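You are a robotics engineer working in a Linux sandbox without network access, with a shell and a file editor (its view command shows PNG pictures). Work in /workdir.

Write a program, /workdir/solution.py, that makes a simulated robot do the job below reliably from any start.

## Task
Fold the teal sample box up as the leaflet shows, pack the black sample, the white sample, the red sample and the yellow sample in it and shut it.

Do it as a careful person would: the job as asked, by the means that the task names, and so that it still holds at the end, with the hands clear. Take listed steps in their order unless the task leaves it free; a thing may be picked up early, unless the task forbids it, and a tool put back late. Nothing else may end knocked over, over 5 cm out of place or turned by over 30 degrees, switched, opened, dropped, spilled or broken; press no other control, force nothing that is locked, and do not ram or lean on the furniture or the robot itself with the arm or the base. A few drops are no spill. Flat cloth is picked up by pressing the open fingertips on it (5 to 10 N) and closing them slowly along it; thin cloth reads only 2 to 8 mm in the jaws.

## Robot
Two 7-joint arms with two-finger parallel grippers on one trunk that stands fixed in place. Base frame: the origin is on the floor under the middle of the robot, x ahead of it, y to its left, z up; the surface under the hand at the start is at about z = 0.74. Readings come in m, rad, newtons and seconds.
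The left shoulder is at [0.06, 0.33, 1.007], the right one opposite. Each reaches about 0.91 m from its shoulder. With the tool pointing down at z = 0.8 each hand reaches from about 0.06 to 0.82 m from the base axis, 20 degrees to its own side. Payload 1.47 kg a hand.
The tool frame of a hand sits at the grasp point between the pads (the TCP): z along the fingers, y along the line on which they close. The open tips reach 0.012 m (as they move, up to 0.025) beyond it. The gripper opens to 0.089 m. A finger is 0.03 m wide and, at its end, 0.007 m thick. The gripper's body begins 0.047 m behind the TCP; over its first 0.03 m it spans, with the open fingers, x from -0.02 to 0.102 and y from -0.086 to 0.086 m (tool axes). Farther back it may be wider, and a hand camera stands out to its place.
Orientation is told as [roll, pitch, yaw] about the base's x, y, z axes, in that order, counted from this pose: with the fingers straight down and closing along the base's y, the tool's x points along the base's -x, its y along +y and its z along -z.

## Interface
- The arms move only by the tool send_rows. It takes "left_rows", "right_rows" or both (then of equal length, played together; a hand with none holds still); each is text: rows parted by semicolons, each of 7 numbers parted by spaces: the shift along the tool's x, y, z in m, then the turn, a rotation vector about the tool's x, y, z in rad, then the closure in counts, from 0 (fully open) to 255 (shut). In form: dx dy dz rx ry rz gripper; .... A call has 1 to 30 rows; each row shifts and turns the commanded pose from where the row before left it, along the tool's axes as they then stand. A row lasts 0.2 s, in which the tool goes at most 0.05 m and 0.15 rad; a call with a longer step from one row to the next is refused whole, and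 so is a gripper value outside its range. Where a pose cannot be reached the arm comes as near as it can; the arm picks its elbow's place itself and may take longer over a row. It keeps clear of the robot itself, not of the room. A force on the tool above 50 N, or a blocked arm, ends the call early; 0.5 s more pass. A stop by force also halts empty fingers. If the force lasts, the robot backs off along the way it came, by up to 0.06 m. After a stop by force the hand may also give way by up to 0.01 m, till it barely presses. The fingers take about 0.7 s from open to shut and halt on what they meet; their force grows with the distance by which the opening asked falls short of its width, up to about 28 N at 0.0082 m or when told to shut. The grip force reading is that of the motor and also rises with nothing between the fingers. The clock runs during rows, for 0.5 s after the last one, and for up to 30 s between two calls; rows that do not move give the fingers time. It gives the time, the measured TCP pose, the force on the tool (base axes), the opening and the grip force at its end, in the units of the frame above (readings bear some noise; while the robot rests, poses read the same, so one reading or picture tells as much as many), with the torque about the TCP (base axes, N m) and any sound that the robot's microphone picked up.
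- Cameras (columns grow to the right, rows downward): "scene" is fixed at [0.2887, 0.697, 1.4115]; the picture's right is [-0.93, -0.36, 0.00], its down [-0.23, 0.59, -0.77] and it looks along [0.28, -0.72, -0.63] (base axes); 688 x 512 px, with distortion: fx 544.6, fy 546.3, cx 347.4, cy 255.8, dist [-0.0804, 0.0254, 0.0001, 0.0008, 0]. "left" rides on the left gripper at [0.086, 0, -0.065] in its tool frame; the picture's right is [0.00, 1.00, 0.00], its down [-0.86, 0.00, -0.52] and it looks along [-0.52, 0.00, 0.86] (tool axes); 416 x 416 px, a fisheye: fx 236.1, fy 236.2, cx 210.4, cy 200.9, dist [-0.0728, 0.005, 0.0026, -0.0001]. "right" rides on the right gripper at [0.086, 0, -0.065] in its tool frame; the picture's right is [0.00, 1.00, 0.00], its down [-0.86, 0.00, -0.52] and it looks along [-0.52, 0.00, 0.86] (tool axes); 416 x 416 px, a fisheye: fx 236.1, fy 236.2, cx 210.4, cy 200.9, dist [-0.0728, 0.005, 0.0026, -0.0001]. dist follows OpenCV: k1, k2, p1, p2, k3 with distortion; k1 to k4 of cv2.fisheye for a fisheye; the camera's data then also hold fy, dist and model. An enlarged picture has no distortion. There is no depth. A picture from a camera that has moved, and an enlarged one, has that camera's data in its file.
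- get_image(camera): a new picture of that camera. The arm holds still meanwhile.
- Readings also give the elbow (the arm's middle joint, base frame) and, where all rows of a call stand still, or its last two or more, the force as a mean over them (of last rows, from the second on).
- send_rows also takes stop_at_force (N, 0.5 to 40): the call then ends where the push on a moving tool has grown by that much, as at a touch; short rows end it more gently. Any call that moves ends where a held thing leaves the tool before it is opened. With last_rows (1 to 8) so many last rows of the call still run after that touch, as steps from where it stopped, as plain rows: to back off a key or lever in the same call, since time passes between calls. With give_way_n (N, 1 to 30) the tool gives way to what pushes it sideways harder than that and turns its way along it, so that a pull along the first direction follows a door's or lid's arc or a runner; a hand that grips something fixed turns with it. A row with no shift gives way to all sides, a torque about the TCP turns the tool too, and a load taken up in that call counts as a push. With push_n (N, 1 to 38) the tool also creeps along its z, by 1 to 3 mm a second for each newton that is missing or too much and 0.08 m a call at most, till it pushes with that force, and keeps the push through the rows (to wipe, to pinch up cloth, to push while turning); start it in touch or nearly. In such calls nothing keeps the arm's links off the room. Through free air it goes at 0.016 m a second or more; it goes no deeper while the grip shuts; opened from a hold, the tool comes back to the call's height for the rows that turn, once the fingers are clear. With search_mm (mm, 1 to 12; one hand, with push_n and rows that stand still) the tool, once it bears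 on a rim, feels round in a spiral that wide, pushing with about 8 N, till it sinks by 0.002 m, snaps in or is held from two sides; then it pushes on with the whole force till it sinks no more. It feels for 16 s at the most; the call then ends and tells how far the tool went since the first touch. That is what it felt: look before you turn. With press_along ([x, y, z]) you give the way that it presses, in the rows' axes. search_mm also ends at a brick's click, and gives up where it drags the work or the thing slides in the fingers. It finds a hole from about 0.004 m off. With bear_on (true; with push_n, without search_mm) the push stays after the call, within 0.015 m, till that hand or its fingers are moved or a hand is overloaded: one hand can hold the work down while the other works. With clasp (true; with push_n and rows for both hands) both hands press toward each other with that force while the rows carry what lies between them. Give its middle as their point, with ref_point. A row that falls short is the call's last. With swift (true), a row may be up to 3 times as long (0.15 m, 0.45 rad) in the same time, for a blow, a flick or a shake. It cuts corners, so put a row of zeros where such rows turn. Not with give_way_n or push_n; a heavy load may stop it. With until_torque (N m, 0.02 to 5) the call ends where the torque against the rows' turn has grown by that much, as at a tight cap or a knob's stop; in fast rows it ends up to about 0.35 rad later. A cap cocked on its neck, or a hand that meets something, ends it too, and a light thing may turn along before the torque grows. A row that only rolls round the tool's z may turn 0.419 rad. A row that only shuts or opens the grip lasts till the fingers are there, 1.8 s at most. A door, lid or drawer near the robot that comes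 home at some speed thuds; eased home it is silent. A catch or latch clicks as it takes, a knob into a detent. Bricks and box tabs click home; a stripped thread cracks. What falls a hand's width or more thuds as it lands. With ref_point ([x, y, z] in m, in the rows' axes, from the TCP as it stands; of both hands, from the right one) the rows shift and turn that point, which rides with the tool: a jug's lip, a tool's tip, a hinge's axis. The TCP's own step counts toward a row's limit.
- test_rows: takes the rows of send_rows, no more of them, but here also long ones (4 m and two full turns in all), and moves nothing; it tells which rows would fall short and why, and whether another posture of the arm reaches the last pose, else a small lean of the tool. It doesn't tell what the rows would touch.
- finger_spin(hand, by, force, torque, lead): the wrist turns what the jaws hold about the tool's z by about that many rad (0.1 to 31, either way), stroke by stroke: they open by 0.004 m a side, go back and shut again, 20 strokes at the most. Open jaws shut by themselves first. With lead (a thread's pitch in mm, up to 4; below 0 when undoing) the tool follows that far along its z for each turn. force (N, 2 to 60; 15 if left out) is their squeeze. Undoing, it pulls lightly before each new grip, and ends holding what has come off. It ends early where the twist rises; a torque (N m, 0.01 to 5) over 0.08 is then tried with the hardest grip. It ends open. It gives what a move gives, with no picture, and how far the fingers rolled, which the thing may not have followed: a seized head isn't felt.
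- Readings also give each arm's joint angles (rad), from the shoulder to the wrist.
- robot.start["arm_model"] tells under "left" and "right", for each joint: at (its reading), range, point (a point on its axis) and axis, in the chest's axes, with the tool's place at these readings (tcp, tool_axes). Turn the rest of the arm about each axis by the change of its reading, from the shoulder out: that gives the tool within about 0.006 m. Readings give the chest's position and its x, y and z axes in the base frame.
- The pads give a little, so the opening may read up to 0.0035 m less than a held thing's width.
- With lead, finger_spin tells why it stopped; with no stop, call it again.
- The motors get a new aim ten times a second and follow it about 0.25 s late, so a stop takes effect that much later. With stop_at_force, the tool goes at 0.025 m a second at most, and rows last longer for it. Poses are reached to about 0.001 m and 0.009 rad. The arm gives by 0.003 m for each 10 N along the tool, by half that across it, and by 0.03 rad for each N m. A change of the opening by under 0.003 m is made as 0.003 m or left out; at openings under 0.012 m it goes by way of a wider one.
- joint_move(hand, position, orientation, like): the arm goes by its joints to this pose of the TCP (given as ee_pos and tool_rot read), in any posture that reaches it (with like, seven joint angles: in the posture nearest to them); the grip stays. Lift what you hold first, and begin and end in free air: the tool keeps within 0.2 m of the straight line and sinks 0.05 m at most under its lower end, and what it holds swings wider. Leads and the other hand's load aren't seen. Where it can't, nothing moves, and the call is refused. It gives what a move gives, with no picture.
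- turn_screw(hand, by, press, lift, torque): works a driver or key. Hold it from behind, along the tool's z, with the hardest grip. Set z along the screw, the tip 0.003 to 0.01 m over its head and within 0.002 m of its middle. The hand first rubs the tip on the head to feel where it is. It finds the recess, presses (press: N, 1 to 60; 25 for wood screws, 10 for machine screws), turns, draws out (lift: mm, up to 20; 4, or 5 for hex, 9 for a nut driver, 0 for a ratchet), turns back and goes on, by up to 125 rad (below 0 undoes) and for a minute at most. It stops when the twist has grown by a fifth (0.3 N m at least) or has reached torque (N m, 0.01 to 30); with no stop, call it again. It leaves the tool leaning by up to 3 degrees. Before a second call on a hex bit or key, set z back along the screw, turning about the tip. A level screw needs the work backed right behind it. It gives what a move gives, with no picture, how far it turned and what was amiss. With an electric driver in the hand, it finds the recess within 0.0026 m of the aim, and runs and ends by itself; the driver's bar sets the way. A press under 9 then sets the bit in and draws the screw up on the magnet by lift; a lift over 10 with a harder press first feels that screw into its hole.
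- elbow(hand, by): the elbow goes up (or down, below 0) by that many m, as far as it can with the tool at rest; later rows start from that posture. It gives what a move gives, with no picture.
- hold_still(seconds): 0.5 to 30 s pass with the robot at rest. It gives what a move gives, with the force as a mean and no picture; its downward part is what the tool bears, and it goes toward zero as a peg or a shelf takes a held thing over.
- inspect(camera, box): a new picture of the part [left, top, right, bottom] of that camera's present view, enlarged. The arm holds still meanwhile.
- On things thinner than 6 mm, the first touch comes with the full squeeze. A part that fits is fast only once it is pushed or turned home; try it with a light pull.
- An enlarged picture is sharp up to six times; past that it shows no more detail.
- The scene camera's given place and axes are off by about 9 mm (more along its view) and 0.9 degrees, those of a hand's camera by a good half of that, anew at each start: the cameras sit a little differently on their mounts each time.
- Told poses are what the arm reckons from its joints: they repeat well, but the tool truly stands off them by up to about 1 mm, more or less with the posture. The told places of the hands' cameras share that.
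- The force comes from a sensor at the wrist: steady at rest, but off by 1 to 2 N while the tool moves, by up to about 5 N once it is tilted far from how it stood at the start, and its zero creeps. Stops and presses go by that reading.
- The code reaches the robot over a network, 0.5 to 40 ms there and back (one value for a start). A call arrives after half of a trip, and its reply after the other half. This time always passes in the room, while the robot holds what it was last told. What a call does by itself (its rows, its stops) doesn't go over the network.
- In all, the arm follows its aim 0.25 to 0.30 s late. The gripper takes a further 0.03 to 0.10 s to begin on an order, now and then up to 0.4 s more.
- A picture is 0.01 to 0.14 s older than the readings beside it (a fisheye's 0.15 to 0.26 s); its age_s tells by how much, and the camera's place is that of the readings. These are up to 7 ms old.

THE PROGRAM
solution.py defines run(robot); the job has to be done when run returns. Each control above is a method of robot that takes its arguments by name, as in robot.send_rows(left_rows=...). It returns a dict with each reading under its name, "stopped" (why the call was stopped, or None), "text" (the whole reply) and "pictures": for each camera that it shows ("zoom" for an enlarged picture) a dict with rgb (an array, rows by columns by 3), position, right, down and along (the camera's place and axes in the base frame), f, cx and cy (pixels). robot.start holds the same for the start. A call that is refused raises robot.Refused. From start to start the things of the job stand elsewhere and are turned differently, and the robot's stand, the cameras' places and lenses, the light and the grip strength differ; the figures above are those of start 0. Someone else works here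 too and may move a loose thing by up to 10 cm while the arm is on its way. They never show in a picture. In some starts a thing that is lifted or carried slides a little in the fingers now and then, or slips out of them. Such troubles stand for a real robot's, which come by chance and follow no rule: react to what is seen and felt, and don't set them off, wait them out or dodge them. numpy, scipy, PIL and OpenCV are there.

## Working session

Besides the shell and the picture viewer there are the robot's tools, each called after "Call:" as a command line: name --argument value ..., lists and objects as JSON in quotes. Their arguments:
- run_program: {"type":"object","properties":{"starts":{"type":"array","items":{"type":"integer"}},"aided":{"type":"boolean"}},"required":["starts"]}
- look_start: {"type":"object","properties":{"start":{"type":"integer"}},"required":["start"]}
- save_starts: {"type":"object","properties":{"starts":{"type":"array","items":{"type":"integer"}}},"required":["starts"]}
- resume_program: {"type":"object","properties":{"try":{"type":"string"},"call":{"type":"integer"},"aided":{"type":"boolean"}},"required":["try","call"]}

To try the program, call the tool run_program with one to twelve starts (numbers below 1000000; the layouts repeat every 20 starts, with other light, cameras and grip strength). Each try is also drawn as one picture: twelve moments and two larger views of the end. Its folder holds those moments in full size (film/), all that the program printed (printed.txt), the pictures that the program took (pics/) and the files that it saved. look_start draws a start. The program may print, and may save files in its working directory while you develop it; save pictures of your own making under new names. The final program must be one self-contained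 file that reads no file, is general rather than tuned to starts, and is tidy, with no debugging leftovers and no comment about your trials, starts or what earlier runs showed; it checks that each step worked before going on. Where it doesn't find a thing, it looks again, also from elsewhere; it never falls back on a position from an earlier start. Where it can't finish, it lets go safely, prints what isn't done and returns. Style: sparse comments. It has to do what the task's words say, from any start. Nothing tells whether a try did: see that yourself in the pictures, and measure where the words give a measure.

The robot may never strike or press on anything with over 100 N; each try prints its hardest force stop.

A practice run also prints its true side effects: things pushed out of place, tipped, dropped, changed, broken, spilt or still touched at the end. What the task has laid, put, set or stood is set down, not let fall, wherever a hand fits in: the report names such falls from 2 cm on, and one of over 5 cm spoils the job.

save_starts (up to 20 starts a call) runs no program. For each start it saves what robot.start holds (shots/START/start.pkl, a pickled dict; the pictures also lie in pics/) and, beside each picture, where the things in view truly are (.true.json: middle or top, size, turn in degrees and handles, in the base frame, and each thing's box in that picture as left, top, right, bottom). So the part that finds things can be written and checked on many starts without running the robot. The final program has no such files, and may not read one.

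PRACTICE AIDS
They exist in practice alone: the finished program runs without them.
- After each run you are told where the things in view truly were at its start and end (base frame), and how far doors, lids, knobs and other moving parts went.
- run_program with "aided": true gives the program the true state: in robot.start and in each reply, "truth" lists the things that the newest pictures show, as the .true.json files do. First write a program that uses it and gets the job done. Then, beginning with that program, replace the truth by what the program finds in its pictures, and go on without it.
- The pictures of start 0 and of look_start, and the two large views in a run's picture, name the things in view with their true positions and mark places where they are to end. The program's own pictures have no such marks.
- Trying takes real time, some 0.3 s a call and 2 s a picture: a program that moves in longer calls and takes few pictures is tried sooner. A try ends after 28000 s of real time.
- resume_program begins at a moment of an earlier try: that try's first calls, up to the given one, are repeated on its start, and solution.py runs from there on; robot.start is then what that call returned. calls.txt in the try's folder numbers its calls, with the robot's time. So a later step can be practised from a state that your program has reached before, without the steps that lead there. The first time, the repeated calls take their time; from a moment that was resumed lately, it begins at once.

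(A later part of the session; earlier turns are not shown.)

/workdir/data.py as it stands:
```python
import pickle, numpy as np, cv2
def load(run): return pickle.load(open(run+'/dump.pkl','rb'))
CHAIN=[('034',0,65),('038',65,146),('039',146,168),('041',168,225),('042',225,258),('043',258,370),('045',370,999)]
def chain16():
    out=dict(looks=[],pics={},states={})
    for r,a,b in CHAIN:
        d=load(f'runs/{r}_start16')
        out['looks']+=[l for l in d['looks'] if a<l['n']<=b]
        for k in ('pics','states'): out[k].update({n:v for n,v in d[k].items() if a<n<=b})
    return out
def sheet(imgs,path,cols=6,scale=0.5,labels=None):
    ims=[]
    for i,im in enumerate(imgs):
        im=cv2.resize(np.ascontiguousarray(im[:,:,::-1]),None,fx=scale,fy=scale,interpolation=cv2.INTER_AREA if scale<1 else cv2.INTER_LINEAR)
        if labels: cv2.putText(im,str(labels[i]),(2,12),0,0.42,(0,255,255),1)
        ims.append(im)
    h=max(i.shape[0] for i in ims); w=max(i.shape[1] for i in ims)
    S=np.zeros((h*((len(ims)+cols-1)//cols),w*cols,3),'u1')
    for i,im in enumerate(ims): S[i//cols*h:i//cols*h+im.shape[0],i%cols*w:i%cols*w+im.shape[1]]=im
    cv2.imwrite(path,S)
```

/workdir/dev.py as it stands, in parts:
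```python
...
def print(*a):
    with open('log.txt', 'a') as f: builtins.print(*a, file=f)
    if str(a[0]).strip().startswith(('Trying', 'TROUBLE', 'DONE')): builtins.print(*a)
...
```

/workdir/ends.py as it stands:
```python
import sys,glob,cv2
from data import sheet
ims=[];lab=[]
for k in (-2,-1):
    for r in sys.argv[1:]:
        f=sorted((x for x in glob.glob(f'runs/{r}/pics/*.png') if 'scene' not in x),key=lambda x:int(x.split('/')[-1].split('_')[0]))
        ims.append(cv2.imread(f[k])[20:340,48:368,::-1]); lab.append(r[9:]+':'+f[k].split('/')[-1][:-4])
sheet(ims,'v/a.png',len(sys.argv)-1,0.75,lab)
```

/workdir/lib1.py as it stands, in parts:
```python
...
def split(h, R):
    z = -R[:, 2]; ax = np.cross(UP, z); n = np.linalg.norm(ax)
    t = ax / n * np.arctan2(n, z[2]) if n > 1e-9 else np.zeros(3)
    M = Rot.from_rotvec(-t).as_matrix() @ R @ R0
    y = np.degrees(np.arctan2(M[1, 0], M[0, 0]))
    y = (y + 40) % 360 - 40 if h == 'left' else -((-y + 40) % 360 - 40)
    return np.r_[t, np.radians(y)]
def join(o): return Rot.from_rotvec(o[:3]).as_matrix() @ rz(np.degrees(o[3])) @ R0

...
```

View /workdir/v/a.png

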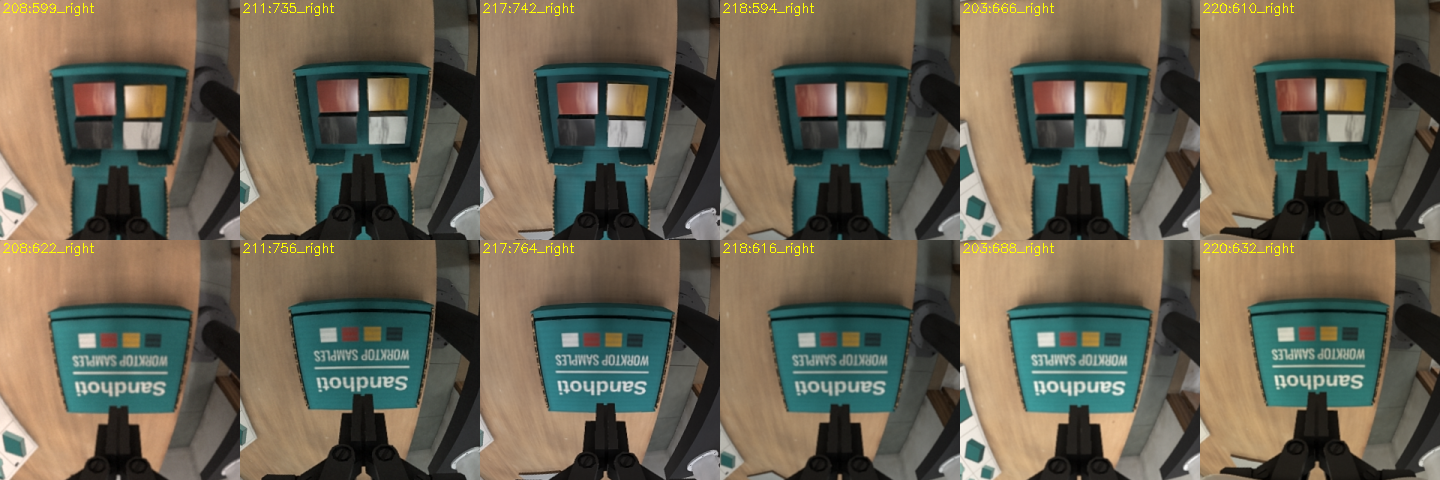

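Call:
run_program --starts '[249,242,254,245,250]'

```text
start 249: the program ran to its end; ended at 1241 s after 632 calls; force stops 0; side effects: none; picture: runs/078_start249/film.png
truly, at the start (base frame, m): teal sample box middle [0.616, 0.076, 0.741], turned 138.0 degrees; black sample middle [0.57, 0.374, 0.761], turned -38.0 degrees; teal sample box inside top [0.615, 0.074, 0.743], turned 138.0 degrees; white sample middle [0.629, 0.45, 0.761], turned -38.0 degrees; red sample middle [0.507, -0.409, 0.761], turned -58.0 degrees; yellow sample middle [0.589, -0.358, 0.761], turned -58.0 degrees; teal sample box lid flap middle [0.424, -0.138, 0.741], turned to 0.0 degrees (shut 90.0, open 0.0); teal sample box lid middle [0.485, -0.07, 0.741], turned to 0.0 degrees (shut 90.0, open 0.0); teal sample box left lid wing middle [0.558, -0.14, 0.741], turned to 0.0 degrees (shut 90.0, open 0.0); teal sample box right lid wing middle [0.408, -0.006, 0.741], turned to 0.0 degrees (shut 90.0, open 0.0); teal sample box back wall middle [0.549, 0.001, 0.741], turned to -0.0 degrees (shut 90.0, open 0.0); teal sample box left back ear middle [0.631, -0.073, 0.741], turned to 0.0 degrees (shut 90.0, open 0.0); teal sample box right back ear middle [0.467, 0.075, 0.741], turned to 0.0 degrees (shut 90.0, open 0.0); teal sample box right side middle [0.534, 0.15, 0.741], turned to 0.0 degrees (shut 90.0, open 0.0); teal sample box right front ear middle [0.602, 0.226, 0.741], turned to -0.0 degrees (shut 90.0, open 0.0); parts board middle [0.548, -0.384, 0.746], turned -58.0 degrees
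truly, at the end (base frame, m): parts board middle [0.548, -0.384, 0.746], turned -58.0 degrees; parts board middle [0.6, 0.412, 0.746], turned -38.0 degrees; teal sample box wall top middle [0.516, 0.134, 0.79], turned to 87.6 degrees (shut 90.0, open 0.0); teal sample box front wall middle [0.516, 0.137, 0.766], turned to 89.4 degrees (shut 90.0, open 0.0); teal sample box inner wall middle [0.516, 0.13, 0.766], turned to 91.6 degrees (shut 90.0, open 0.0); teal sample box lid flap middle [0.516, 0.126, 0.77], turned to 88.8 degrees (shut 90.0, open 0.0); teal sample box lid middle [0.514, 0.055, 0.79], turned to 91.1 degrees (shut 90.0, open 0.0); teal sample box right side middle [0.427, 0.063, 0.766], turned to 89.1 degrees (shut 90.0, open 0.0); teal sample box left side middle [0.601, 0.059, 0.766], turned to 89.9 degrees (shut 90.0, open 0.0)
truly, parts that move: teal sample box lid flap turns from 90 (shut) to 0 (open) degrees: 0 at the start, 0 to 106.6 on the way, 88.8 at the end; teal sample box lid turns from 90 (shut) to 0 (open) degrees: 0 at the start, 0 to 91.1 on the way, 91.1 at the end; teal sample box left lid wing turns from 90 (shut) to 0 (open) degrees: 0 at the start, 0 to 160 on the way, 94.9 at the end; teal sample box right lid wing turns from 90 (shut) to 0 (open) degrees: 0 at the start, 0 to 156.6 on the way, 93.4 at the end; teal sample box back wall turns from 90 (shut) to 0 (open) degrees: -0 at the start, -0 to 90.5 on the way, 88.7 at the end; teal sample box left back ear turns from 90 (shut) to 0 (open) degrees: 0 at the start, -57.4 to 155.5 on the way, 89.5 at the end; teal sample box right back ear turns from 90 (shut) to 0 (open) degrees: 0 at the start, -27.9 to 156.5 on the way, 89.5 at the end; teal sample box right side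 turns from 90 (shut) to 0 (open) degrees: 0 at the start, 0 to 146.6 on the way, 89.1 at the end
The box is folded, packed and shut.

start 242: the program ran to its end; ended at 1140 s after 559 calls; force stops 0; side effects: none; picture: runs/078_start242/film.png
truly, at the start (base frame, m): teal sample box middle [0.505, -0.062, 0.741], turned -9.0 degrees; black sample middle [0.507, 0.409, 0.761], turned -118.0 degrees; teal sample box inside top [0.505, -0.06, 0.743], turned -9.0 degrees; white sample middle [0.592, 0.364, 0.761], turned -118.0 degrees; red sample middle [0.615, -0.298, 0.761], turned -103.0 degrees; yellow sample middle [0.709, -0.319, 0.761], turned -103.0 degrees; teal sample box left lid wing middle [0.435, 0.15, 0.741], turned to 0.0 degrees (shut 90.0, open 0.0); teal sample box lid middle [0.534, 0.133, 0.741], turned to 0.0 degrees (shut 90.0, open 0.0); teal sample box left back ear middle [0.41, 0.054, 0.741], turned to 0.0 degrees (shut 90.0, open 0.0); teal sample box lid flap middle [0.547, 0.223, 0.741], turned to 0.0 degrees (shut 90.0, open 0.0); teal sample box inner wall middle [0.482, -0.215, 0.741], turned to 0.0 degrees (shut 90.0, open 0.0); teal sample box left front ear middle [0.38, -0.146, 0.741], turned to -0.0 degrees (shut 90.0, open 0.0); teal sample box wall top middle [0.486, -0.188, 0.741], turned to -0.0 degrees (shut 90.0, open 0.0); teal sample box front wall middle [0.49, -0.161, 0.741], turned to -0.0 degrees (shut 90.0, open 0.0); teal sample box back wall middle [0.52, 0.038, 0.741], turned to -0.0 degrees (shut 90.0, open 0.0); teal sample box left side middle [0.395, -0.045, 0.741], turned to 0.0 degrees (shut 90.0, open 0.0)
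truly, at the end (base frame, m): teal sample box middle [0.466, -0.061, 0.741], turned 2.0 degrees; black sample middle [0.504, -0.025, 0.752], turned 3.0 degrees; teal sample box inside top [0.466, -0.06, 0.743], turned 2.0 degrees; white sample middle [0.426, -0.028, 0.752], turned 2.0 degrees; parts board middle [0.549, 0.386, 0.746], turned -118.0 degrees; teal sample box wall top middle [0.469, -0.135, 0.79], turned to 86.9 degrees (shut 90.0, open 0.0); parts board middle [0.662, -0.309, 0.746], turned -103.0 degrees; teal sample box front wall middle [0.469, -0.138, 0.766], turned to 89.4 degrees (shut 90.0, open 0.0); teal sample box inner wall middle [0.469, -0.131, 0.766], turned to 92.2 degrees (shut 90.0, open 0.0); teal sample box lid flap middle [0.469, -0.127, 0.77], turned to 88.5 degrees (shut 90.0, open 0.0); teal sample box lid middle [0.466, -0.055, 0.79], turned to 91.3 degrees (shut 90.0, open 0.0); teal sample box left lid wing middle [0.385, -0.061, 0.771], turned to 94.0 degrees (shut 90.0, open 0.0); teal sample box left side middle [0.379, -0.065, 0.766], turned to 89.1 degrees (shut 90.0, open 0.0); teal sample box right lid wing middle [0.546, -0.055, 0.771], turned to 95.2 degrees (shut 90.0, open 0.0); teal sample box right side middle [0.553, -0.058, 0.766], turned to 89.4 degrees (shut 90.0, open 0.0)
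truly, parts that move: teal sample box left lid wing turns from 90 (shut) to 0 (open) degrees: 0 at the start, 0 to 157.3 on the way, 94 at the end; teal sample box lid turns from 90 (shut) to 0 (open) degrees: 0 at the start, -0.1 to 91.3 on the way, 91.3 at the end; teal sample box left back ear turns from 90 (shut) to 0 (open) degrees: 0 at the start, -37.1 to 154.8 on the way, 89.5 at the end; teal sample box lid flap turns from 90 (shut) to 0 (open) degrees: 0 at the start, 0 to 104.8 on the way, 88.5 at the end; teal sample box inner wall turns from 90 (shut) to 0 (open) degrees: 0 at the start, 0 to 108.7 on the way, 92.2 at the end; teal sample box left front ear turns from 90 (shut) to 0 (open) degrees: -0 at the start, -37.1 to 155.9 on the way, 89.6 at the end; teal sample box wall top turns from 90 (shut) to 0 (open) degrees: -0 at the start, -0 to 97.5 on the way, 86.9 at the end; teal sample box front wall turns from 90 (shut) to 0 (open) degrees: -0 at the start, -0 to 90.7 on the way, 89.4 at the end
The box is folded, packed and shut.

start 254: the program ran to its end; ended at 1370 s after 715 calls; force stops 0; side effects: none; picture: runs/078_start254/film.png
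truly, at the start (base frame, m): teal sample box middle [0.555, 0.015, 0.741], turned -1.0 degrees; black sample middle [0.654, 0.527, 0.761], turned 151.0 degrees; teal sample box inside top [0.555, 0.017, 0.743], turned -1.0 degrees; white sample middle [0.607, 0.444, 0.761], turned 151.0 degrees; red sample middle [0.57, -0.375, 0.761], turned -17.0 degrees; yellow sample middle [0.599, -0.284, 0.761], turned -17.0 degrees; teal sample box left front ear middle [0.444, -0.086, 0.741], turned to -0.0 degrees (shut 90.0, open 0.0); teal sample box wall top middle [0.554, -0.113, 0.741], turned to -0.0 degrees (shut 90.0, open 0.0); teal sample box inner wall middle [0.554, -0.14, 0.741], turned to 0.0 degrees (shut 90.0, open 0.0); teal sample box front wall middle [0.554, -0.086, 0.741], turned to -0.0 degrees (shut 90.0, open 0.0); teal sample box left side middle [0.445, 0.016, 0.741], turned to 0.0 degrees (shut 90.0, open 0.0); teal sample box right front ear middle [0.665, -0.088, 0.741], turned to -0.0 degrees (shut 90.0, open 0.0); teal sample box left back ear middle [0.446, 0.116, 0.741], turned to 0.0 degrees (shut 90.0, open 0.0); teal sample box right side middle [0.666, 0.014, 0.741], turned to 0.0 degrees (shut 90.0, open 0.0); parts board middle [0.585, -0.33, 0.746], turned -17.0 degrees; teal sample box back wall middle [0.556, 0.116, 0.741], turned to -0.0 degrees (shut 90.0, open 0.0)
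truly, at the end (base frame, m): teal sample box middle [0.415, -0.061, 0.741], turned -2.0 degrees; black sample middle [0.451, -0.025, 0.752], turned -2.0 degrees; teal sample box inside top [0.415, -0.059, 0.743], turned -2.0 degrees; white sample middle [0.378, -0.027, 0.752], turned -2.0 degrees; yellow sample middle [0.376, -0.083, 0.752], turned -2.0 degrees; parts board middle [0.584, -0.329, 0.746], turned -17.0 degrees; parts board middle [0.63, 0.485, 0.746], turned 151.0 degrees; teal sample box wall top middle [0.412, -0.135, 0.79], turned to 87.9 degrees (shut 90.0, open 0.0); teal sample box front wall middle [0.412, -0.138, 0.766], turned to 89.4 degrees (shut 90.0, open 0.0); teal sample box lid flap middle [0.413, -0.127, 0.771], turned to 88.7 degrees (shut 90.0, open 0.0); teal sample box inner wall middle [0.412, -0.131, 0.766], turned to 91.3 degrees (shut 90.0, open 0.0); teal sample box lid middle [0.415, -0.055, 0.79], turned to 91.1 degrees (shut 90.0, open 0.0); teal sample box right lid wing middle [0.495, -0.061, 0.772], turned to 96.0 degrees (shut 90.0, open 0.0); teal sample box right side middle [0.501, -0.064, 0.766], turned to 89.9 degrees (shut 90.0, open 0.0); teal sample box left lid wing middle [0.334, -0.056, 0.772], turned to 93.7 degrees (shut 90.0, open 0.0); teal sample box left side middle [0.328, -0.059, 0.766], turned to 89.1 degrees (shut 90.0, open 0.0)
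truly, parts that move: teal sample box left front ear turns from 90 (shut) to 0 (open) degrees: -0 at the start, -27.9 to 157 on the way, 89.6 at the end; teal sample box wall top turns from 90 (shut) to 0 (open) degrees: -0 at the start, -0 to 97.8 on the way, 87.9 at the end; teal sample box inner wall turns from 90 (shut) to 0 (open) degrees: 0 at the start, 0 to 106.3 on the way, 91.3 at the end; teal sample box front wall turns from 90 (shut) to 0 (open) degrees: -0 at the start, -0 to 90.8 on the way, 89.4 at the end; teal sample box left side turns from 90 (shut) to 0 (open) degrees: 0 at the start, 0 to 146.5 on the way, 89.1 at the end; teal sample box right front ear turns from 90 (shut) to 0 (open) degrees: -0 at the start, -45 to 156.1 on the way, 89.6 at the end; teal sample box left back ear turns from 90 (shut) to 0 (open) degrees: 0 at the start, -27.9 to 155.8 on the way, 89.5 at the end; teal sample box right side turns from 90 (shut) to 0 (open) degrees: 0 at the start, 0 to 150.7 on the way, 89.9 at the end
Trying rolling the inner wall in again: the right hand cannot reach a pose.
The box is folded, packed and shut.

start 245: the program ran to its end; ended at 1160 s after 593 calls; force stops 0; side effects: none; picture: runs/078_start245/film.png
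truly, at the start (base frame, m): teal sample box middle [0.648, 0.006, 0.741], turned -2.0 degrees; black sample middle [0.654, 0.483, 0.761], turned 139.0 degrees; teal sample box inside top [0.648, 0.007, 0.743], turned -2.0 degrees; white sample middle [0.592, 0.411, 0.761], turned 139.0 degrees; red sample middle [0.512, -0.341, 0.761], turned -120.0 degrees; yellow sample middle [0.596, -0.388, 0.761], turned -120.0 degrees; teal sample box left front ear middle [0.535, -0.093, 0.741], turned to -0.0 degrees (shut 90.0, open 0.0); teal sample box left side middle [0.538, 0.009, 0.741], turned to 0.0 degrees (shut 90.0, open 0.0); teal sample box wall top middle [0.644, -0.122, 0.741], turned to -0.0 degrees (shut 90.0, open 0.0); teal sample box inner wall middle [0.644, -0.149, 0.741], turned to 0.0 degrees (shut 90.0, open 0.0); teal sample box front wall middle [0.645, -0.095, 0.741], turned to -0.0 degrees (shut 90.0, open 0.0); teal sample box left lid wing middle [0.554, 0.208, 0.741], turned to 0.0 degrees (shut 90.0, open 0.0); teal sample box left back ear middle [0.541, 0.109, 0.741], turned to 0.0 degrees (shut 90.0, open 0.0); parts board middle [0.554, -0.364, 0.746], turned -120.0 degrees; teal sample box lid middle [0.654, 0.202, 0.741], turned to 0.0 degrees (shut 90.0, open 0.0); teal sample box lid flap middle [0.657, 0.293, 0.741], turned to 0.0 degrees (shut 90.0, open 0.0)
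truly, at the end (base frame, m): teal sample box middle [0.515, -0.056, 0.741], turned 1.0 degrees; black sample middle [0.547, -0.023, 0.752], turned 1.0 degrees; teal sample box inside top [0.515, -0.055, 0.743], turned 1.0 degrees; white sample middle [0.474, -0.025, 0.752], turned 2.0 degrees; parts board middle [0.554, -0.365, 0.746], turned -120.0 degrees; parts board middle [0.623, 0.447, 0.746], turned 139.0 degrees; teal sample box wall top middle [0.516, -0.13, 0.79], turned to 84.4 degrees (shut 90.0, open 0.0); teal sample box front wall middle [0.516, -0.133, 0.766], turned to 89.4 degrees (shut 90.0, open 0.0); teal sample box inner wall middle [0.516, -0.126, 0.767], turned to 94.7 degrees (shut 90.0, open 0.0); teal sample box lid flap middle [0.516, -0.121, 0.77], turned to 87.2 degrees (shut 90.0, open 0.0); teal sample box left lid wing middle [0.433, -0.054, 0.771], turned to 92.5 degrees (shut 90.0, open 0.0); teal sample box left side middle [0.428, -0.058, 0.766], turned to 89.3 degrees (shut 90.0, open 0.0); teal sample box lid middle [0.515, -0.049, 0.79], turned to 92.4 degrees (shut 90.0, open 0.0)
truly, parts that move: teal sample box left front ear turns from 90 (shut) to 0 (open) degrees: -0 at the start, -29.5 to 155.7 on the way, 89.6 at the end; teal sample box left side turns from 90 (shut) to 0 (open) degrees: 0 at the start, 0 to 147 on the way, 89.3 at the end; teal sample box wall top turns from 90 (shut) to 0 (open) degrees: -0 at the start, -0 to 97.3 on the way, 84.4 at the end; teal sample box inner wall turns from 90 (shut) to 0 (open) degrees: 0 at the start, 0 to 107.1 on the way, 94.7 at the end; teal sample box front wall turns from 90 (shut) to 0 (open) degrees: -0 at the start, -0 to 90.8 on the way, 89.4 at the end; teal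 sample box left lid wing turns from 90 (shut) to 0 (open) degrees: 0 at the start, 0 to 157 on the way, 92.5 at the end; teal sample box left back ear turns from 90 (shut) to 0 (open) degrees: 0 at the start, -29.5 to 157.5 on the way, 89.4 at the end; teal sample box lid turns from 90 (shut) to 0 (open) degrees: 0 at the start, 0 to 92.4 on the way, 92.4 at the end
The box is folded, packed and shut.

start 250: the program ran to its end; ended at 1195 s after 608 calls; force stops 0; side effects: none; picture: runs/078_start250/film.png
truly, at the start (base frame, m): teal sample box middle [0.507, -0.115, 0.741], turned 33.0 degrees; black sample middle [0.544, 0.305, 0.761], turned -82.0 degrees; teal sample box inside top [0.506, -0.113, 0.743], turned 33.0 degrees; white sample middle [0.639, 0.319, 0.761], turned -82.0 degrees; red sample middle [0.646, -0.419, 0.761], turned -81.0 degrees; yellow sample middle [0.741, -0.405, 0.761], turned -81.0 degrees; teal sample box lid middle [0.401, 0.051, 0.741], turned to -0.0 degrees (shut 90.0, open 0.0); teal sample box lid flap middle [0.351, 0.127, 0.741], turned to 0.0 degrees (shut 90.0, open 0.0); teal sample box left lid wing middle [0.315, -0.001, 0.741], turned to 0.0 degrees (shut 90.0, open 0.0); teal sample box right lid wing middle [0.483, 0.107, 0.741], turned to 0.0 degrees (shut 90.0, open 0.0); teal sample box left front ear middle [0.469, -0.26, 0.741], turned to -0.0 degrees (shut 90.0, open 0.0); teal sample box left side middle [0.414, -0.174, 0.741], turned to 0.0 degrees (shut 90.0, open 0.0); teal sample box back wall middle [0.452, -0.03, 0.741], turned to -0.0 degrees (shut 90.0, open 0.0); teal sample box left back ear middle [0.36, -0.09, 0.741], turned to 0.0 degrees (shut 90.0, open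 0.0); teal sample box right back ear middle [0.546, 0.03, 0.741], turned to 0.0 degrees (shut 90.0, open 0.0); teal sample box front wall middle [0.562, -0.199, 0.741], turned to -0.0 degrees (shut 90.0, open 0.0)
truly, at the end (base frame, m): teal sample box middle [0.468, -0.079, 0.741], turned 1.0 degrees; black sample middle [0.509, -0.046, 0.752], turned -179.0 degrees; teal sample box inside top [0.468, -0.077, 0.743], turned 1.0 degrees; white sample middle [0.429, -0.047, 0.752], turned -179.0 degrees; parts board middle [0.592, 0.312, 0.746], turned -82.0 degrees; teal sample box wall top middle [0.469, -0.152, 0.79], turned to 87.7 degrees (shut 90.0, open 0.0); teal sample box front wall middle [0.469, -0.156, 0.766], turned to 89.4 degrees (shut 90.0, open 0.0); teal sample box lid flap middle [0.469, -0.144, 0.771], turned to 88.4 degrees (shut 90.0, open 0.0); teal sample box inner wall middle [0.469, -0.149, 0.766], turned to 91.4 degrees (shut 90.0, open 0.0); parts board middle [0.693, -0.412, 0.746], turned -81.0 degrees; teal sample box lid middle [0.468, -0.072, 0.79], turned to 91.2 degrees (shut 90.0, open 0.0); teal sample box left lid wing middle [0.387, -0.077, 0.772], turned to 93.4 degrees (shut 90.0, open 0.0); teal sample box left side middle [0.381, -0.08, 0.766], turned to 89.1 degrees (shut 90.0, open 0.0); teal sample box right lid wing middle [0.549, -0.074, 0.772], turned to 94.4 degrees (shut 90.0, open 0.0); teal sample box right side middle [0.555, -0.078, 0.766], turned to 89.8 degrees (shut 90.0, open 0.0)
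truly, parts that move: teal sample box lid turns from 90 (shut) to 0 (open) degrees: -0 at the start, -0 to 91.2 on the way, 91.2 at the end; teal sample box lid flap turns from 90 (shut) to 0 (open) degrees: 0 at the start, 0 to 107.3 on the way, 88.4 at the end; teal sample box left lid wing turns from 90 (shut) to 0 (open) degrees: 0 at the start, 0 to 156.9 on the way, 93.4 at the end; teal sample box right lid wing turns from 90 (shut) to 0 (open) degrees: 0 at the start, 0 to 162.7 on the way, 94.4 at the end; teal sample box left front ear turns from 90 (shut) to 0 (open) degrees: -0 at the start, -27.9 to 156 on the way, 89.6 at the end; teal sample box left side turns from 90 (shut) to 0 (open) degrees: 0 at the start, 0 to 146.2 on the way, 89.1 at the end; teal sample box back wall turns from 90 (shut) to 0 (open) degrees: -0 at the start, -0.1 to 90.5 on the way, 88.1 at the end; teal sample box left back ear turns from 90 (shut) to 0 (open) degrees: 0 at the start, -27.9 to 155.5 on the way, 89.4 at the end
Trying packing the yellow sample again: a sample slipped out of the fingers.
The box is folded, packed and shut.
```

```bash
cd /workdir; python3 ends.py 078_start249 078_start242 078_start254 078_start245 078_start250; ls runs/078_start254; python3 - <<'E'
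L=[l.split() for l in open('/workdir/runs/078_start254/calls.txt')]
print(' '.join('%s:%s(%s)'%(l[0],l[3][:4],l[1]) for l in L if l[0].isdigit() and 235<=int(l[0])<=335))
E
ls runs/078_start254/pics | tr '\n' ' ' | cut -c1-1500
```

```text
calls.txt
film
film.png
pics
printed.txt
solution.py
235:send(439.6) 236:send(440.6) 237:send(441.5) 238:send(443.1) 239:send(445.6) 240:send(452.1) 241:send(453.9) 242:send(457.8) 243:send(459.6) 244:get_(459.6) 245:send(460.7) 246:send(461.9) 247:send(463.0) 248:send(464.8) 249:send(471.3) 250:send(477.1) 251:send(482.8) 252:send(488.0) 253:get_(488.0) 254:send(489.5) 255:send(490.2) 256:send(491.4) 257:join(492.6) 258:send(494.4) 259:send(496.6) 260:send(503.1) 261:send(506.9) 262:send(510.4) 263:send(511.6) 264:send(512.7) 265:send(514.1) 266:send(515.4) 267:send(516.7) 268:send(519.4) 269:send(521.2) 270:send(524.1) 271:send(528.1) 272:join(529.2) 273:send(532.5) 274:send(536.3) 275:send(539.6) 276:join(540.7) 277:get_(540.7) 278:send(545.3) 279:join(546.4) 280:send(551.0) 281:join(551.9) 282:send(552.8) 283:send(554.0) 284:hold(555.0) 285:send(557.7) 286:send(558.6) 287:send(559.6) 288:send(560.5) 289:send(561.5) 290:send(562.2) 291:send(563.4) 292:send(564.7) 293:get_(564.7) 294:send(567.9) 295:join(569.0) 296:send(572.9) 297:send(573.6) 298:send(576.2) 299:hold(577.2) 300:send(579.1) 301:send(580.1) 302:send(581.0) 303:send(582.0) 304:send(583.3) 305:join(584.3) 306:get_(584.4) 307:send(587.6) 308:send(590.0) 309:send(596.5) 310:send(598.1) 311:hold(600.1) 312:send(603.7) 313:send(605.2) 314:get_(605.2) 315:send(608.6) 316:send(611.0) 317:send(617.5) 318:send(619.3) 319:hold(621.3) 320:send(624.8) 321:send(626.4) 322:get_(626.4) 323:send(629.5) 324:send(633.0) 325:join(634.4) 326:send(638.9) 327:get_(639.0) 328:send(641.6) 329:send(642.7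) 330:hold(643.8) 331:send(646.3) 332:send(647.8) 333:send(649.2) 334:send(650.0) 335:send(651.4)
000_left.json 000_left.png 000_right.json 000_right.png 000_scene.json 000_scene.png 006_left.json 006_left.png 007_right.json 007_right.png 011_left.json 011_left.png 012_right.json 012_right.png 017_left.json 017_left.png 031_left.json 031_left.png 046_left.json 046_left.png 050_left.json 050_left.png 052_left.json 052_left.png 055_left.json 055_left.png 062_right.json 062_right.png 064_right.json 064_right.png 067_right.json 067_right.png 075_right.json 075_right.png 088_right.json 088_right.png 110_right.json 110_right.png 121_right.json 121_right.png 136_right.json 136_right.png 147_right.json 147_right.png 154_right.json 154_right.png 169_right.json 169_right.png 181_right.json 181_right.png 195_right.json 195_right.png 208_right.json 208_right.png 210_right.json 210_right.png 219_right.json 219_right.png 228_right.json 228_right.png 234_right.json 234_right.png 245_right.json 245_right.png 258_right.json 258_right.png 284_right.json 284_right.png 294_right.json 294_right.png 320_right.json 320_right.png 337_right.json 337_right.png 350_left.json 350_left.png 359_left.json 359_left.png 367_left.json 367_left.png 373_right.json 373_right.png 384_right.json 384_right.png 389_left.json 389_left.png 409_left.json 409_left.png 424_left.json 424_left.png 440_left.json 440_left.png 446_left.json 446_left.png 473_left.json 473_left.png 483_left.json 483_left.png 497_left.json 497_left.png 507_left.json 507_left.png 513_right.json 513_right.png 524_right.json 524_right.png 535_r
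```

View /workdir/v/a.png

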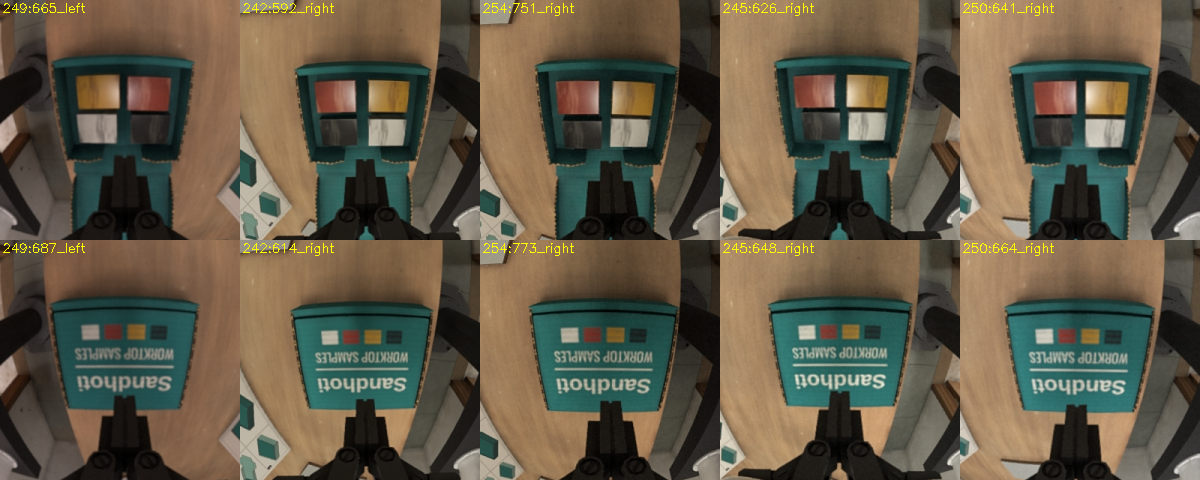

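```bash
cd /workdir; cat > solution.py <<'E'
import numpy as np
def run(robot):
    s = robot.start
    print(s['stopped']); print(s['text'][:1800])
    for h in ('left', 'right'): print(h, np.round(np.degrees(s[h + '_joint angles'])), s[h + '_elbow'])
E
python3 - <<'E'
import subprocess
open('/workdir/t28.py','w').write('''from dry import *
rec,moves,n=dry(int(sys.argv[1])); last={}
for r in rec:
    if r[0].startswith(sys.argv[2]): last[r[6],r[1]]=r
for r in last.values(): print(r[6],r[1][0],np.round(r[4]).astype(int),np.round(r[3]).astype(int),np.round(r[2]).astype(int))
''')
E
python3 t28.py 14 rolling
```

```text
142 r [ 328 -190  920] [ 39 -31 -11 153  -6  58  33] [ -18 -404 1285]
143 r [ 328 -190  920] [ 15 -31  12 153   7  58  22] [ -47 -348 1284]
144 r [ 328 -240  844] [ 24 -23 -33 165  40  47 -36] [   5 -386 1294]
145 r [ 328 -240  804] [ 31 -12 -37 164  52  43 -49] [  57 -368 1302]
146 r [ 328 -144  802] [ 45  -9 -26 162  74  35 -48] [  78 -345 1304]
147 r [ 328 -131  781] [ 50  -4 -21 160  75  27 -41] [  94 -320 1303]
148 r [ 328 -123  778] [ 46   1  -6 151 -11  33  50] [ 105 -291 1299]
149 r [ 328 -126  776] [ 45   1  -6 152 -10  31  48] [ 105 -293 1299]
150 r [ 328 -128  774] [ 44   0  -6 154  -7  28  44] [ 102 -297 1300]
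151 r [ 328 -131  773] [ 44  -1  -7 156  -2  25  39] [  99 -301 1301]
152 r [ 328 -134  773] [ 44  -2  -8 158   4  22  32] [  97 -305 1301]
153 r [ 328 -134  773] [ 44  -2  -8 158   4  22  32] [  97 -305 1301]
154 r [ 328 -134  773] [ 44  -2  -8 158   4  22  32] [  97 -305 1301]
155 r [ 328 -134  843] [ 42 -15  -7 156   0  38  36] [  45 -353 1303]
156 r [ 328 -131  889] [ 42 -20  -5 151  -2  49  39] [  24 -369 1300]
157 r [ 328 -132  889] [ 42 -21  -6 151  -3  49  38] [  23 -370 1300]
158 r [ 328 -132  841] [ 42 -14  -6 155  -2  39  38] [  49 -347 1304]
159 r [ 328 -132  816] [ 42 -10  -6 156  -2  34  38] [  65 -333 1305]
160 r [ 328 -132  846] [ 42 -15  -6 154  -2  40  38] [  46 -350 1304]
161 r [ 328 -131  889] [ 42 -20  -5 151  -3  49  39] [  24 -369 1300]
```

Call:
resume_program --try "078_start254" --call 268

```text
start 254: the program ran to its end; ended at 519 s after 0 calls; force stops 0; side effects: sample box is still touched; sample box front is still touched; sample box inner is still touched; picture: runs/079_start254/film.png
truly, at the start (base frame, m): teal sample box middle [0.555, 0.015, 0.741], turned -1.0 degrees; black sample middle [0.654, 0.527, 0.761], turned 151.0 degrees; teal sample box inside top [0.555, 0.017, 0.743], turned -1.0 degrees; white sample middle [0.607, 0.444, 0.761], turned 151.0 degrees; red sample middle [0.57, -0.375, 0.761], turned -17.0 degrees; yellow sample middle [0.599, -0.284, 0.761], turned -17.0 degrees; teal sample box left front ear middle [0.444, -0.086, 0.741], turned to -0.0 degrees (shut 90.0, open 0.0); teal sample box wall top middle [0.554, -0.113, 0.741], turned to -0.0 degrees (shut 90.0, open 0.0); teal sample box inner wall middle [0.554, -0.14, 0.741], turned to 0.0 degrees (shut 90.0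, open 0.0); teal sample box front wall middle [0.554, -0.086, 0.741], turned to -0.0 degrees (shut 90.0, open 0.0); teal sample box left side middle [0.445, 0.016, 0.741], turned to 0.0 degrees (shut 90.0, open 0.0); teal sample box right front ear middle [0.665, -0.088, 0.741], turned to -0.0 degrees (shut 90.0, open 0.0); teal sample box left back ear middle [0.446, 0.116, 0.741], turned to 0.0 degrees (shut 90.0, open 0.0); teal sample box right side middle [0.666, 0.014, 0.741], turned to 0.0 degrees (shut 90.0, open 0.0); parts board middle [0.585, -0.33, 0.746], turned -17.0 degrees; teal sample box back wall middle [0.556, 0.116, 0.741], turned to -0.0 degrees (shut 90.0, open 0.0)
truly, at the end (base frame, m): teal sample box middle [0.331, -0.063, 0.741], turned -1.0 degrees; black sample middle [0.654, 0.527, 0.761], turned 151.0 degrees; teal sample box inside top [0.331, -0.061, 0.743], turned -1.0 degrees; white sample middle [0.607, 0.444, 0.761], turned 151.0 degrees; red sample middle [0.57, -0.375, 0.761], turned -17.0 degrees; yellow sample middle [0.599, -0.284, 0.761], turned -17.0 degrees; teal sample box inner wall middle [0.329, -0.133, 0.768], turned to 103.8 degrees (shut 90.0, open 0.0); teal sample box front wall middle [0.329, -0.14, 0.766], turned to 89.6 degrees (shut 90.0, open 0.0); teal sample box wall top middle [0.329, -0.136, 0.79], turned to 75.7 degrees (shut 90.0, open 0.0); teal sample box back wall middle [0.333, 0.038, 0.741], turned to 0.0 degrees (shut 90.0, open 0.0); teal sample box right front ear middle [0.386, -0.138, 0.766], turned to 89.6 degrees (shut 90.0, open 0.0); teal sample box left front ear middle [0.271, -0.135, 0.766], turned to 89.6 degrees (shut 90.0, open 0.0); teal sample box left side middle [0.244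, -0.061, 0.766], turned to 88.6 degrees (shut 90.0, open 0.0); teal sample box right side middle [0.417, -0.065, 0.766], turned to 89.9 degrees (shut 90.0, open 0.0); teal sample box left back ear middle [0.24, 0.039, 0.765], turned to -13.2 degrees (shut 90.0, open 0.0); teal sample box right back ear middle [0.43, 0.033, 0.765], turned to -22.7 degrees (shut 90.0, open 0.0)
truly, parts that move: teal sample box left front ear turns from 90 (shut) to 0 (open) degrees: -0 at the start, -27.9 to 157 on the way, 89.6 at the end; teal sample box wall top turns from 90 (shut) to 0 (open) degrees: -0 at the start, -0 to 97.8 on the way, 75.7 at the end; teal sample box inner wall turns from 90 (shut) to 0 (open) degrees: 0 at the start, 0 to 106.3 on the way, 103.8 at the end; teal sample box front wall turns from 90 (shut) to 0 (open) degrees: -0 at the start, -0 to 90.8 on the way, 89.6 at the end; teal sample box left side turns from 90 (shut) to 0 (open) degrees: 0 at the start, 0 to 146.5 on the way, 88.6 at the end; teal sample box right front ear turns from 90 (shut) to 0 (open) degrees: -0 at the start, -45 to 156.1 on the way, 89.6 at the end; teal sample box left back ear turns from 90 (shut) to 0 (open) degrees: 0 at the start, -27.9 to 0 on the way, -13.2 at the end; teal sample box right side turns from 90 (shut) to 0 (open) degrees: 0 at the start, 0 to 150.7 on the way, 89.9 at the end
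None
time: 519.4
left_ee_pos: [0.3314, -0.0105, 0.7712]
left_tool_rot: [0.012, -0.531, -1.59]
left_ft_force: [-0.8, 2.4, 21.7]
left_torque: [0.05, 0.0, -0.01]
left_grip_width: 0.0
left_grasp_force: 22.3
left_joint angles: [0.469, 0.227, 0.422, 2.499, 1.494, 0.241, 0.977]
left_elbow: [0.151, 0.2599, 1.2818]
right_ee_pos: [0.3299, -0.1369, 0.776]
right_tool_rot: [-0.042, 0.003, 3.115]
right_ft_force: [-1.7, 1.5, 8.4]
right_torque: [-1.05, 0.04, 0.14]
right_grip_width: 0.0105
right_grasp_force: 28.0
right_joint angles: [0.691, -0.045, -0.08, 2.768, 0.075, 0.393, 0.569]
right_elbow: [0.0931, -0.308, 1.302]
right joints allow a turn about the tool's z of: [2.443, -3.491]
chest position: [-0.0004, 0.0001, 1.0068]
chest axes: [[1.0, 0.0, 0.0004], [0.0, 1.0, -0.0002], [-0.0004, 0.0002, 1.0]]
left [ 27.  13.  24. 143.  86.  14.  56.] [0.151, 0.2599, 1.2818]
right [ 40.  -3.  -5. 159.   4.  23.  33.] [0.0931, -0.308, 1.302]
```

```bash
cd /workdir; cp final_v4.py solution.py; cat runs/079_start254/printed.txt
```

```text
None
time: 519.4
left_ee_pos: [0.3314, -0.0105, 0.7712]
left_tool_rot: [0.012, -0.531, -1.59]
left_ft_force: [-0.8, 2.4, 21.7]
left_torque: [0.05, 0.0, -0.01]
left_grip_width: 0.0
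left_grasp_force: 22.3
left_joint angles: [0.469, 0.227, 0.422, 2.499, 1.494, 0.241, 0.977]
left_elbow: [0.151, 0.2599, 1.2818]
right_ee_pos: [0.3299, -0.1369, 0.776]
right_tool_rot: [-0.042, 0.003, 3.115]
right_ft_force: [-1.7, 1.5, 8.4]
right_torque: [-1.05, 0.04, 0.14]
right_grip_width: 0.0105
right_grasp_force: 28.0
right_joint angles: [0.691, -0.045, -0.08, 2.768, 0.075, 0.393, 0.569]
right_elbow: [0.0931, -0.308, 1.302]
right joints allow a turn about the tool's z of: [2.443, -3.491]
chest position: [-0.0004, 0.0001, 1.0068]
chest axes: [[1.0, 0.0, 0.0004], [0.0, 1.0, -0.0002], [-0.0004, 0.0002, 1.0]]
left [ 27.  13.  24. 143.  86.  14.  56.] [0.151, 0.2599, 1.2818]
right [ 40.  -3.  -5. 159.   4.  23.  33.] [0.0931, -0.308, 1.302]
```

```bash
cd /workdir; cat > solution.py <<'E'
import numpy as np
def run(robot):
    s = robot.start
    print(s['stopped']); print('\n'.join(l for l in s['text'].split('\n') if not l.startswith(('left_', 'chest')))[:1800])
E
```

```text
(no output)
```

Call:
resume_program --try "078_start254" --call 269

```text
start 254: the program ran to its end; ended at 521 s after 0 calls; force stops 0; side effects: sample box is still touched; picture: runs/080_start254/film.png
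truly, at the start (base frame, m): teal sample box middle [0.555, 0.015, 0.741], turned -1.0 degrees; black sample middle [0.654, 0.527, 0.761], turned 151.0 degrees; teal sample box inside top [0.555, 0.017, 0.743], turned -1.0 degrees; white sample middle [0.607, 0.444, 0.761], turned 151.0 degrees; red sample middle [0.57, -0.375, 0.761], turned -17.0 degrees; yellow sample middle [0.599, -0.284, 0.761], turned -17.0 degrees; teal sample box left front ear middle [0.444, -0.086, 0.741], turned to -0.0 degrees (shut 90.0, open 0.0); teal sample box wall top middle [0.554, -0.113, 0.741], turned to -0.0 degrees (shut 90.0, open 0.0); teal sample box inner wall middle [0.554, -0.14, 0.741], turned to 0.0 degrees (shut 90.0, open 0.0); teal sample box front wall middle [0.554, -0.086, 0.741], turned to -0.0 degrees (shut 90.0, open 0.0); teal sample box left side middle [0.445, 0.016, 0.741], turned to 0.0 degrees (shut 90.0, open 0.0); teal sample box right front ear middle [0.665, -0.088, 0.741], turned to -0.0 degrees (shut 90.0, open 0.0); teal sample box left back ear middle [0.446, 0.116, 0.741], turned to 0.0 degrees (shut 90.0, open 0.0); teal sample box right side middle [0.666, 0.014, 0.741], turned to 0.0 degrees (shut 90.0, open 0.0); parts board middle [0.585, -0.33, 0.746], turned -17.0 degrees; teal sample box back wall middle [0.556, 0.116, 0.741], turned to -0.0 degrees (shut 90.0, open 0.0)
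truly, at the end (base frame, m): teal sample box middle [0.331, -0.063, 0.741], turned -1.0 degrees; black sample middle [0.654, 0.527, 0.761], turned 151.0 degrees; teal sample box inside top [0.331, -0.061, 0.743], turned -1.0 degrees; white sample middle [0.607, 0.444, 0.761], turned 151.0 degrees; red sample middle [0.57, -0.375, 0.761], turned -17.0 degrees; yellow sample middle [0.599, -0.284, 0.761], turned -17.0 degrees; teal sample box inner wall middle [0.329, -0.133, 0.767], turned to 100.7 degrees (shut 90.0, open 0.0); teal sample box front wall middle [0.329, -0.14, 0.766], turned to 89.5 degrees (shut 90.0, open 0.0); teal sample box wall top middle [0.329, -0.136, 0.79], turned to 78.3 degrees (shut 90.0, open 0.0); teal sample box back wall middle [0.333, 0.038, 0.741], turned to 0.0 degrees (shut 90.0, open 0.0); teal sample box right front ear middle [0.386, -0.138, 0.766], turned to 89.6 degrees (shut 90.0, open 0.0); teal sample box left front ear middle [0.271, -0.135, 0.766], turned to 89.6 degrees (shut 90.0, open 0.0); teal sample box left side middle [0.244, -0.061, 0.766], turned to 88.6 degrees (shut 90.0, open 0.0); teal sample box right side middle [0.417, -0.065, 0.766], turned to 89.9 degrees (shut 90.0, open 0.0); teal sample box left back ear middle [0.24, 0.039, 0.765], turned to -13.2 degrees (shut 90.0, open 0.0); teal sample box right back ear middle [0.43, 0.033, 0.765], turned to -22.7 degrees (shut 90.0, open 0.0)
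truly, parts that move: teal sample box left front ear turns from 90 (shut) to 0 (open) degrees: -0 at the start, -0 to 89.6 on the way, 89.6 at the end; teal sample box wall top turns from 90 (shut) to 0 (open) degrees: -0 at the start, -0 to 78.3 on the way, 78.3 at the end; teal sample box inner wall turns from 90 (shut) to 0 (open) degrees: 0 at the start, 0 to 103.8 on the way, 100.7 at the end; teal sample box front wall turns from 90 (shut) to 0 (open) degrees: -0 at the start, -0 to 89.6 on the way, 89.5 at the end; teal sample box left side turns from 90 (shut) to 0 (open) degrees: 0 at the start, 0 to 88.6 on the way, 88.6 at the end; teal sample box right front ear turns from 90 (shut) to 0 (open) degrees: -0 at the start, -0 to 89.6 on the way, 89.6 at the end; teal sample box left back ear turns from 90 (shut) to 0 (open) degrees: 0 at the start, -13.2 to 0 on the way, -13.2 at the end; teal sample box right side turns from 90 (shut) to 0 (open) degrees: 0 at the start, 0 to 89.9 on the way, 89.9 at the end
None
time: 521.2
right_ee_pos: [0.3295, -0.137, 0.776]
right_tool_rot: [-0.023, 0.007, 3.117]
right_ft_force: [0.6, 0.4, -0.2]
right_mean force: [0.79, 0.59, -0.09]
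right_torque: [-0.07, 0.1, -0.01]
right_grip_width: 0.0304
right_grasp_force: 0.1
right_joint angles: [0.689, -0.044, -0.072, 2.761, 0.03, 0.403, 0.614]
right_elbow: [0.093, -0.3081, 1.302]
right hand out of reach, approached as far as the arm can: row 1 (row 1: the arm can't take that pose from this posture; short by 0.0 m and 0.052 rad)
right joints allow a turn about the tool's z of: [2.443, -3.665]
```

```bash
cd /workdir; cp final_v4.py solution.py
```

```text
(no output)
```

```bash
cd /workdir; cmp solution.py final_v4.py && echo "solution = v4"
```

```text
solution = v4
```

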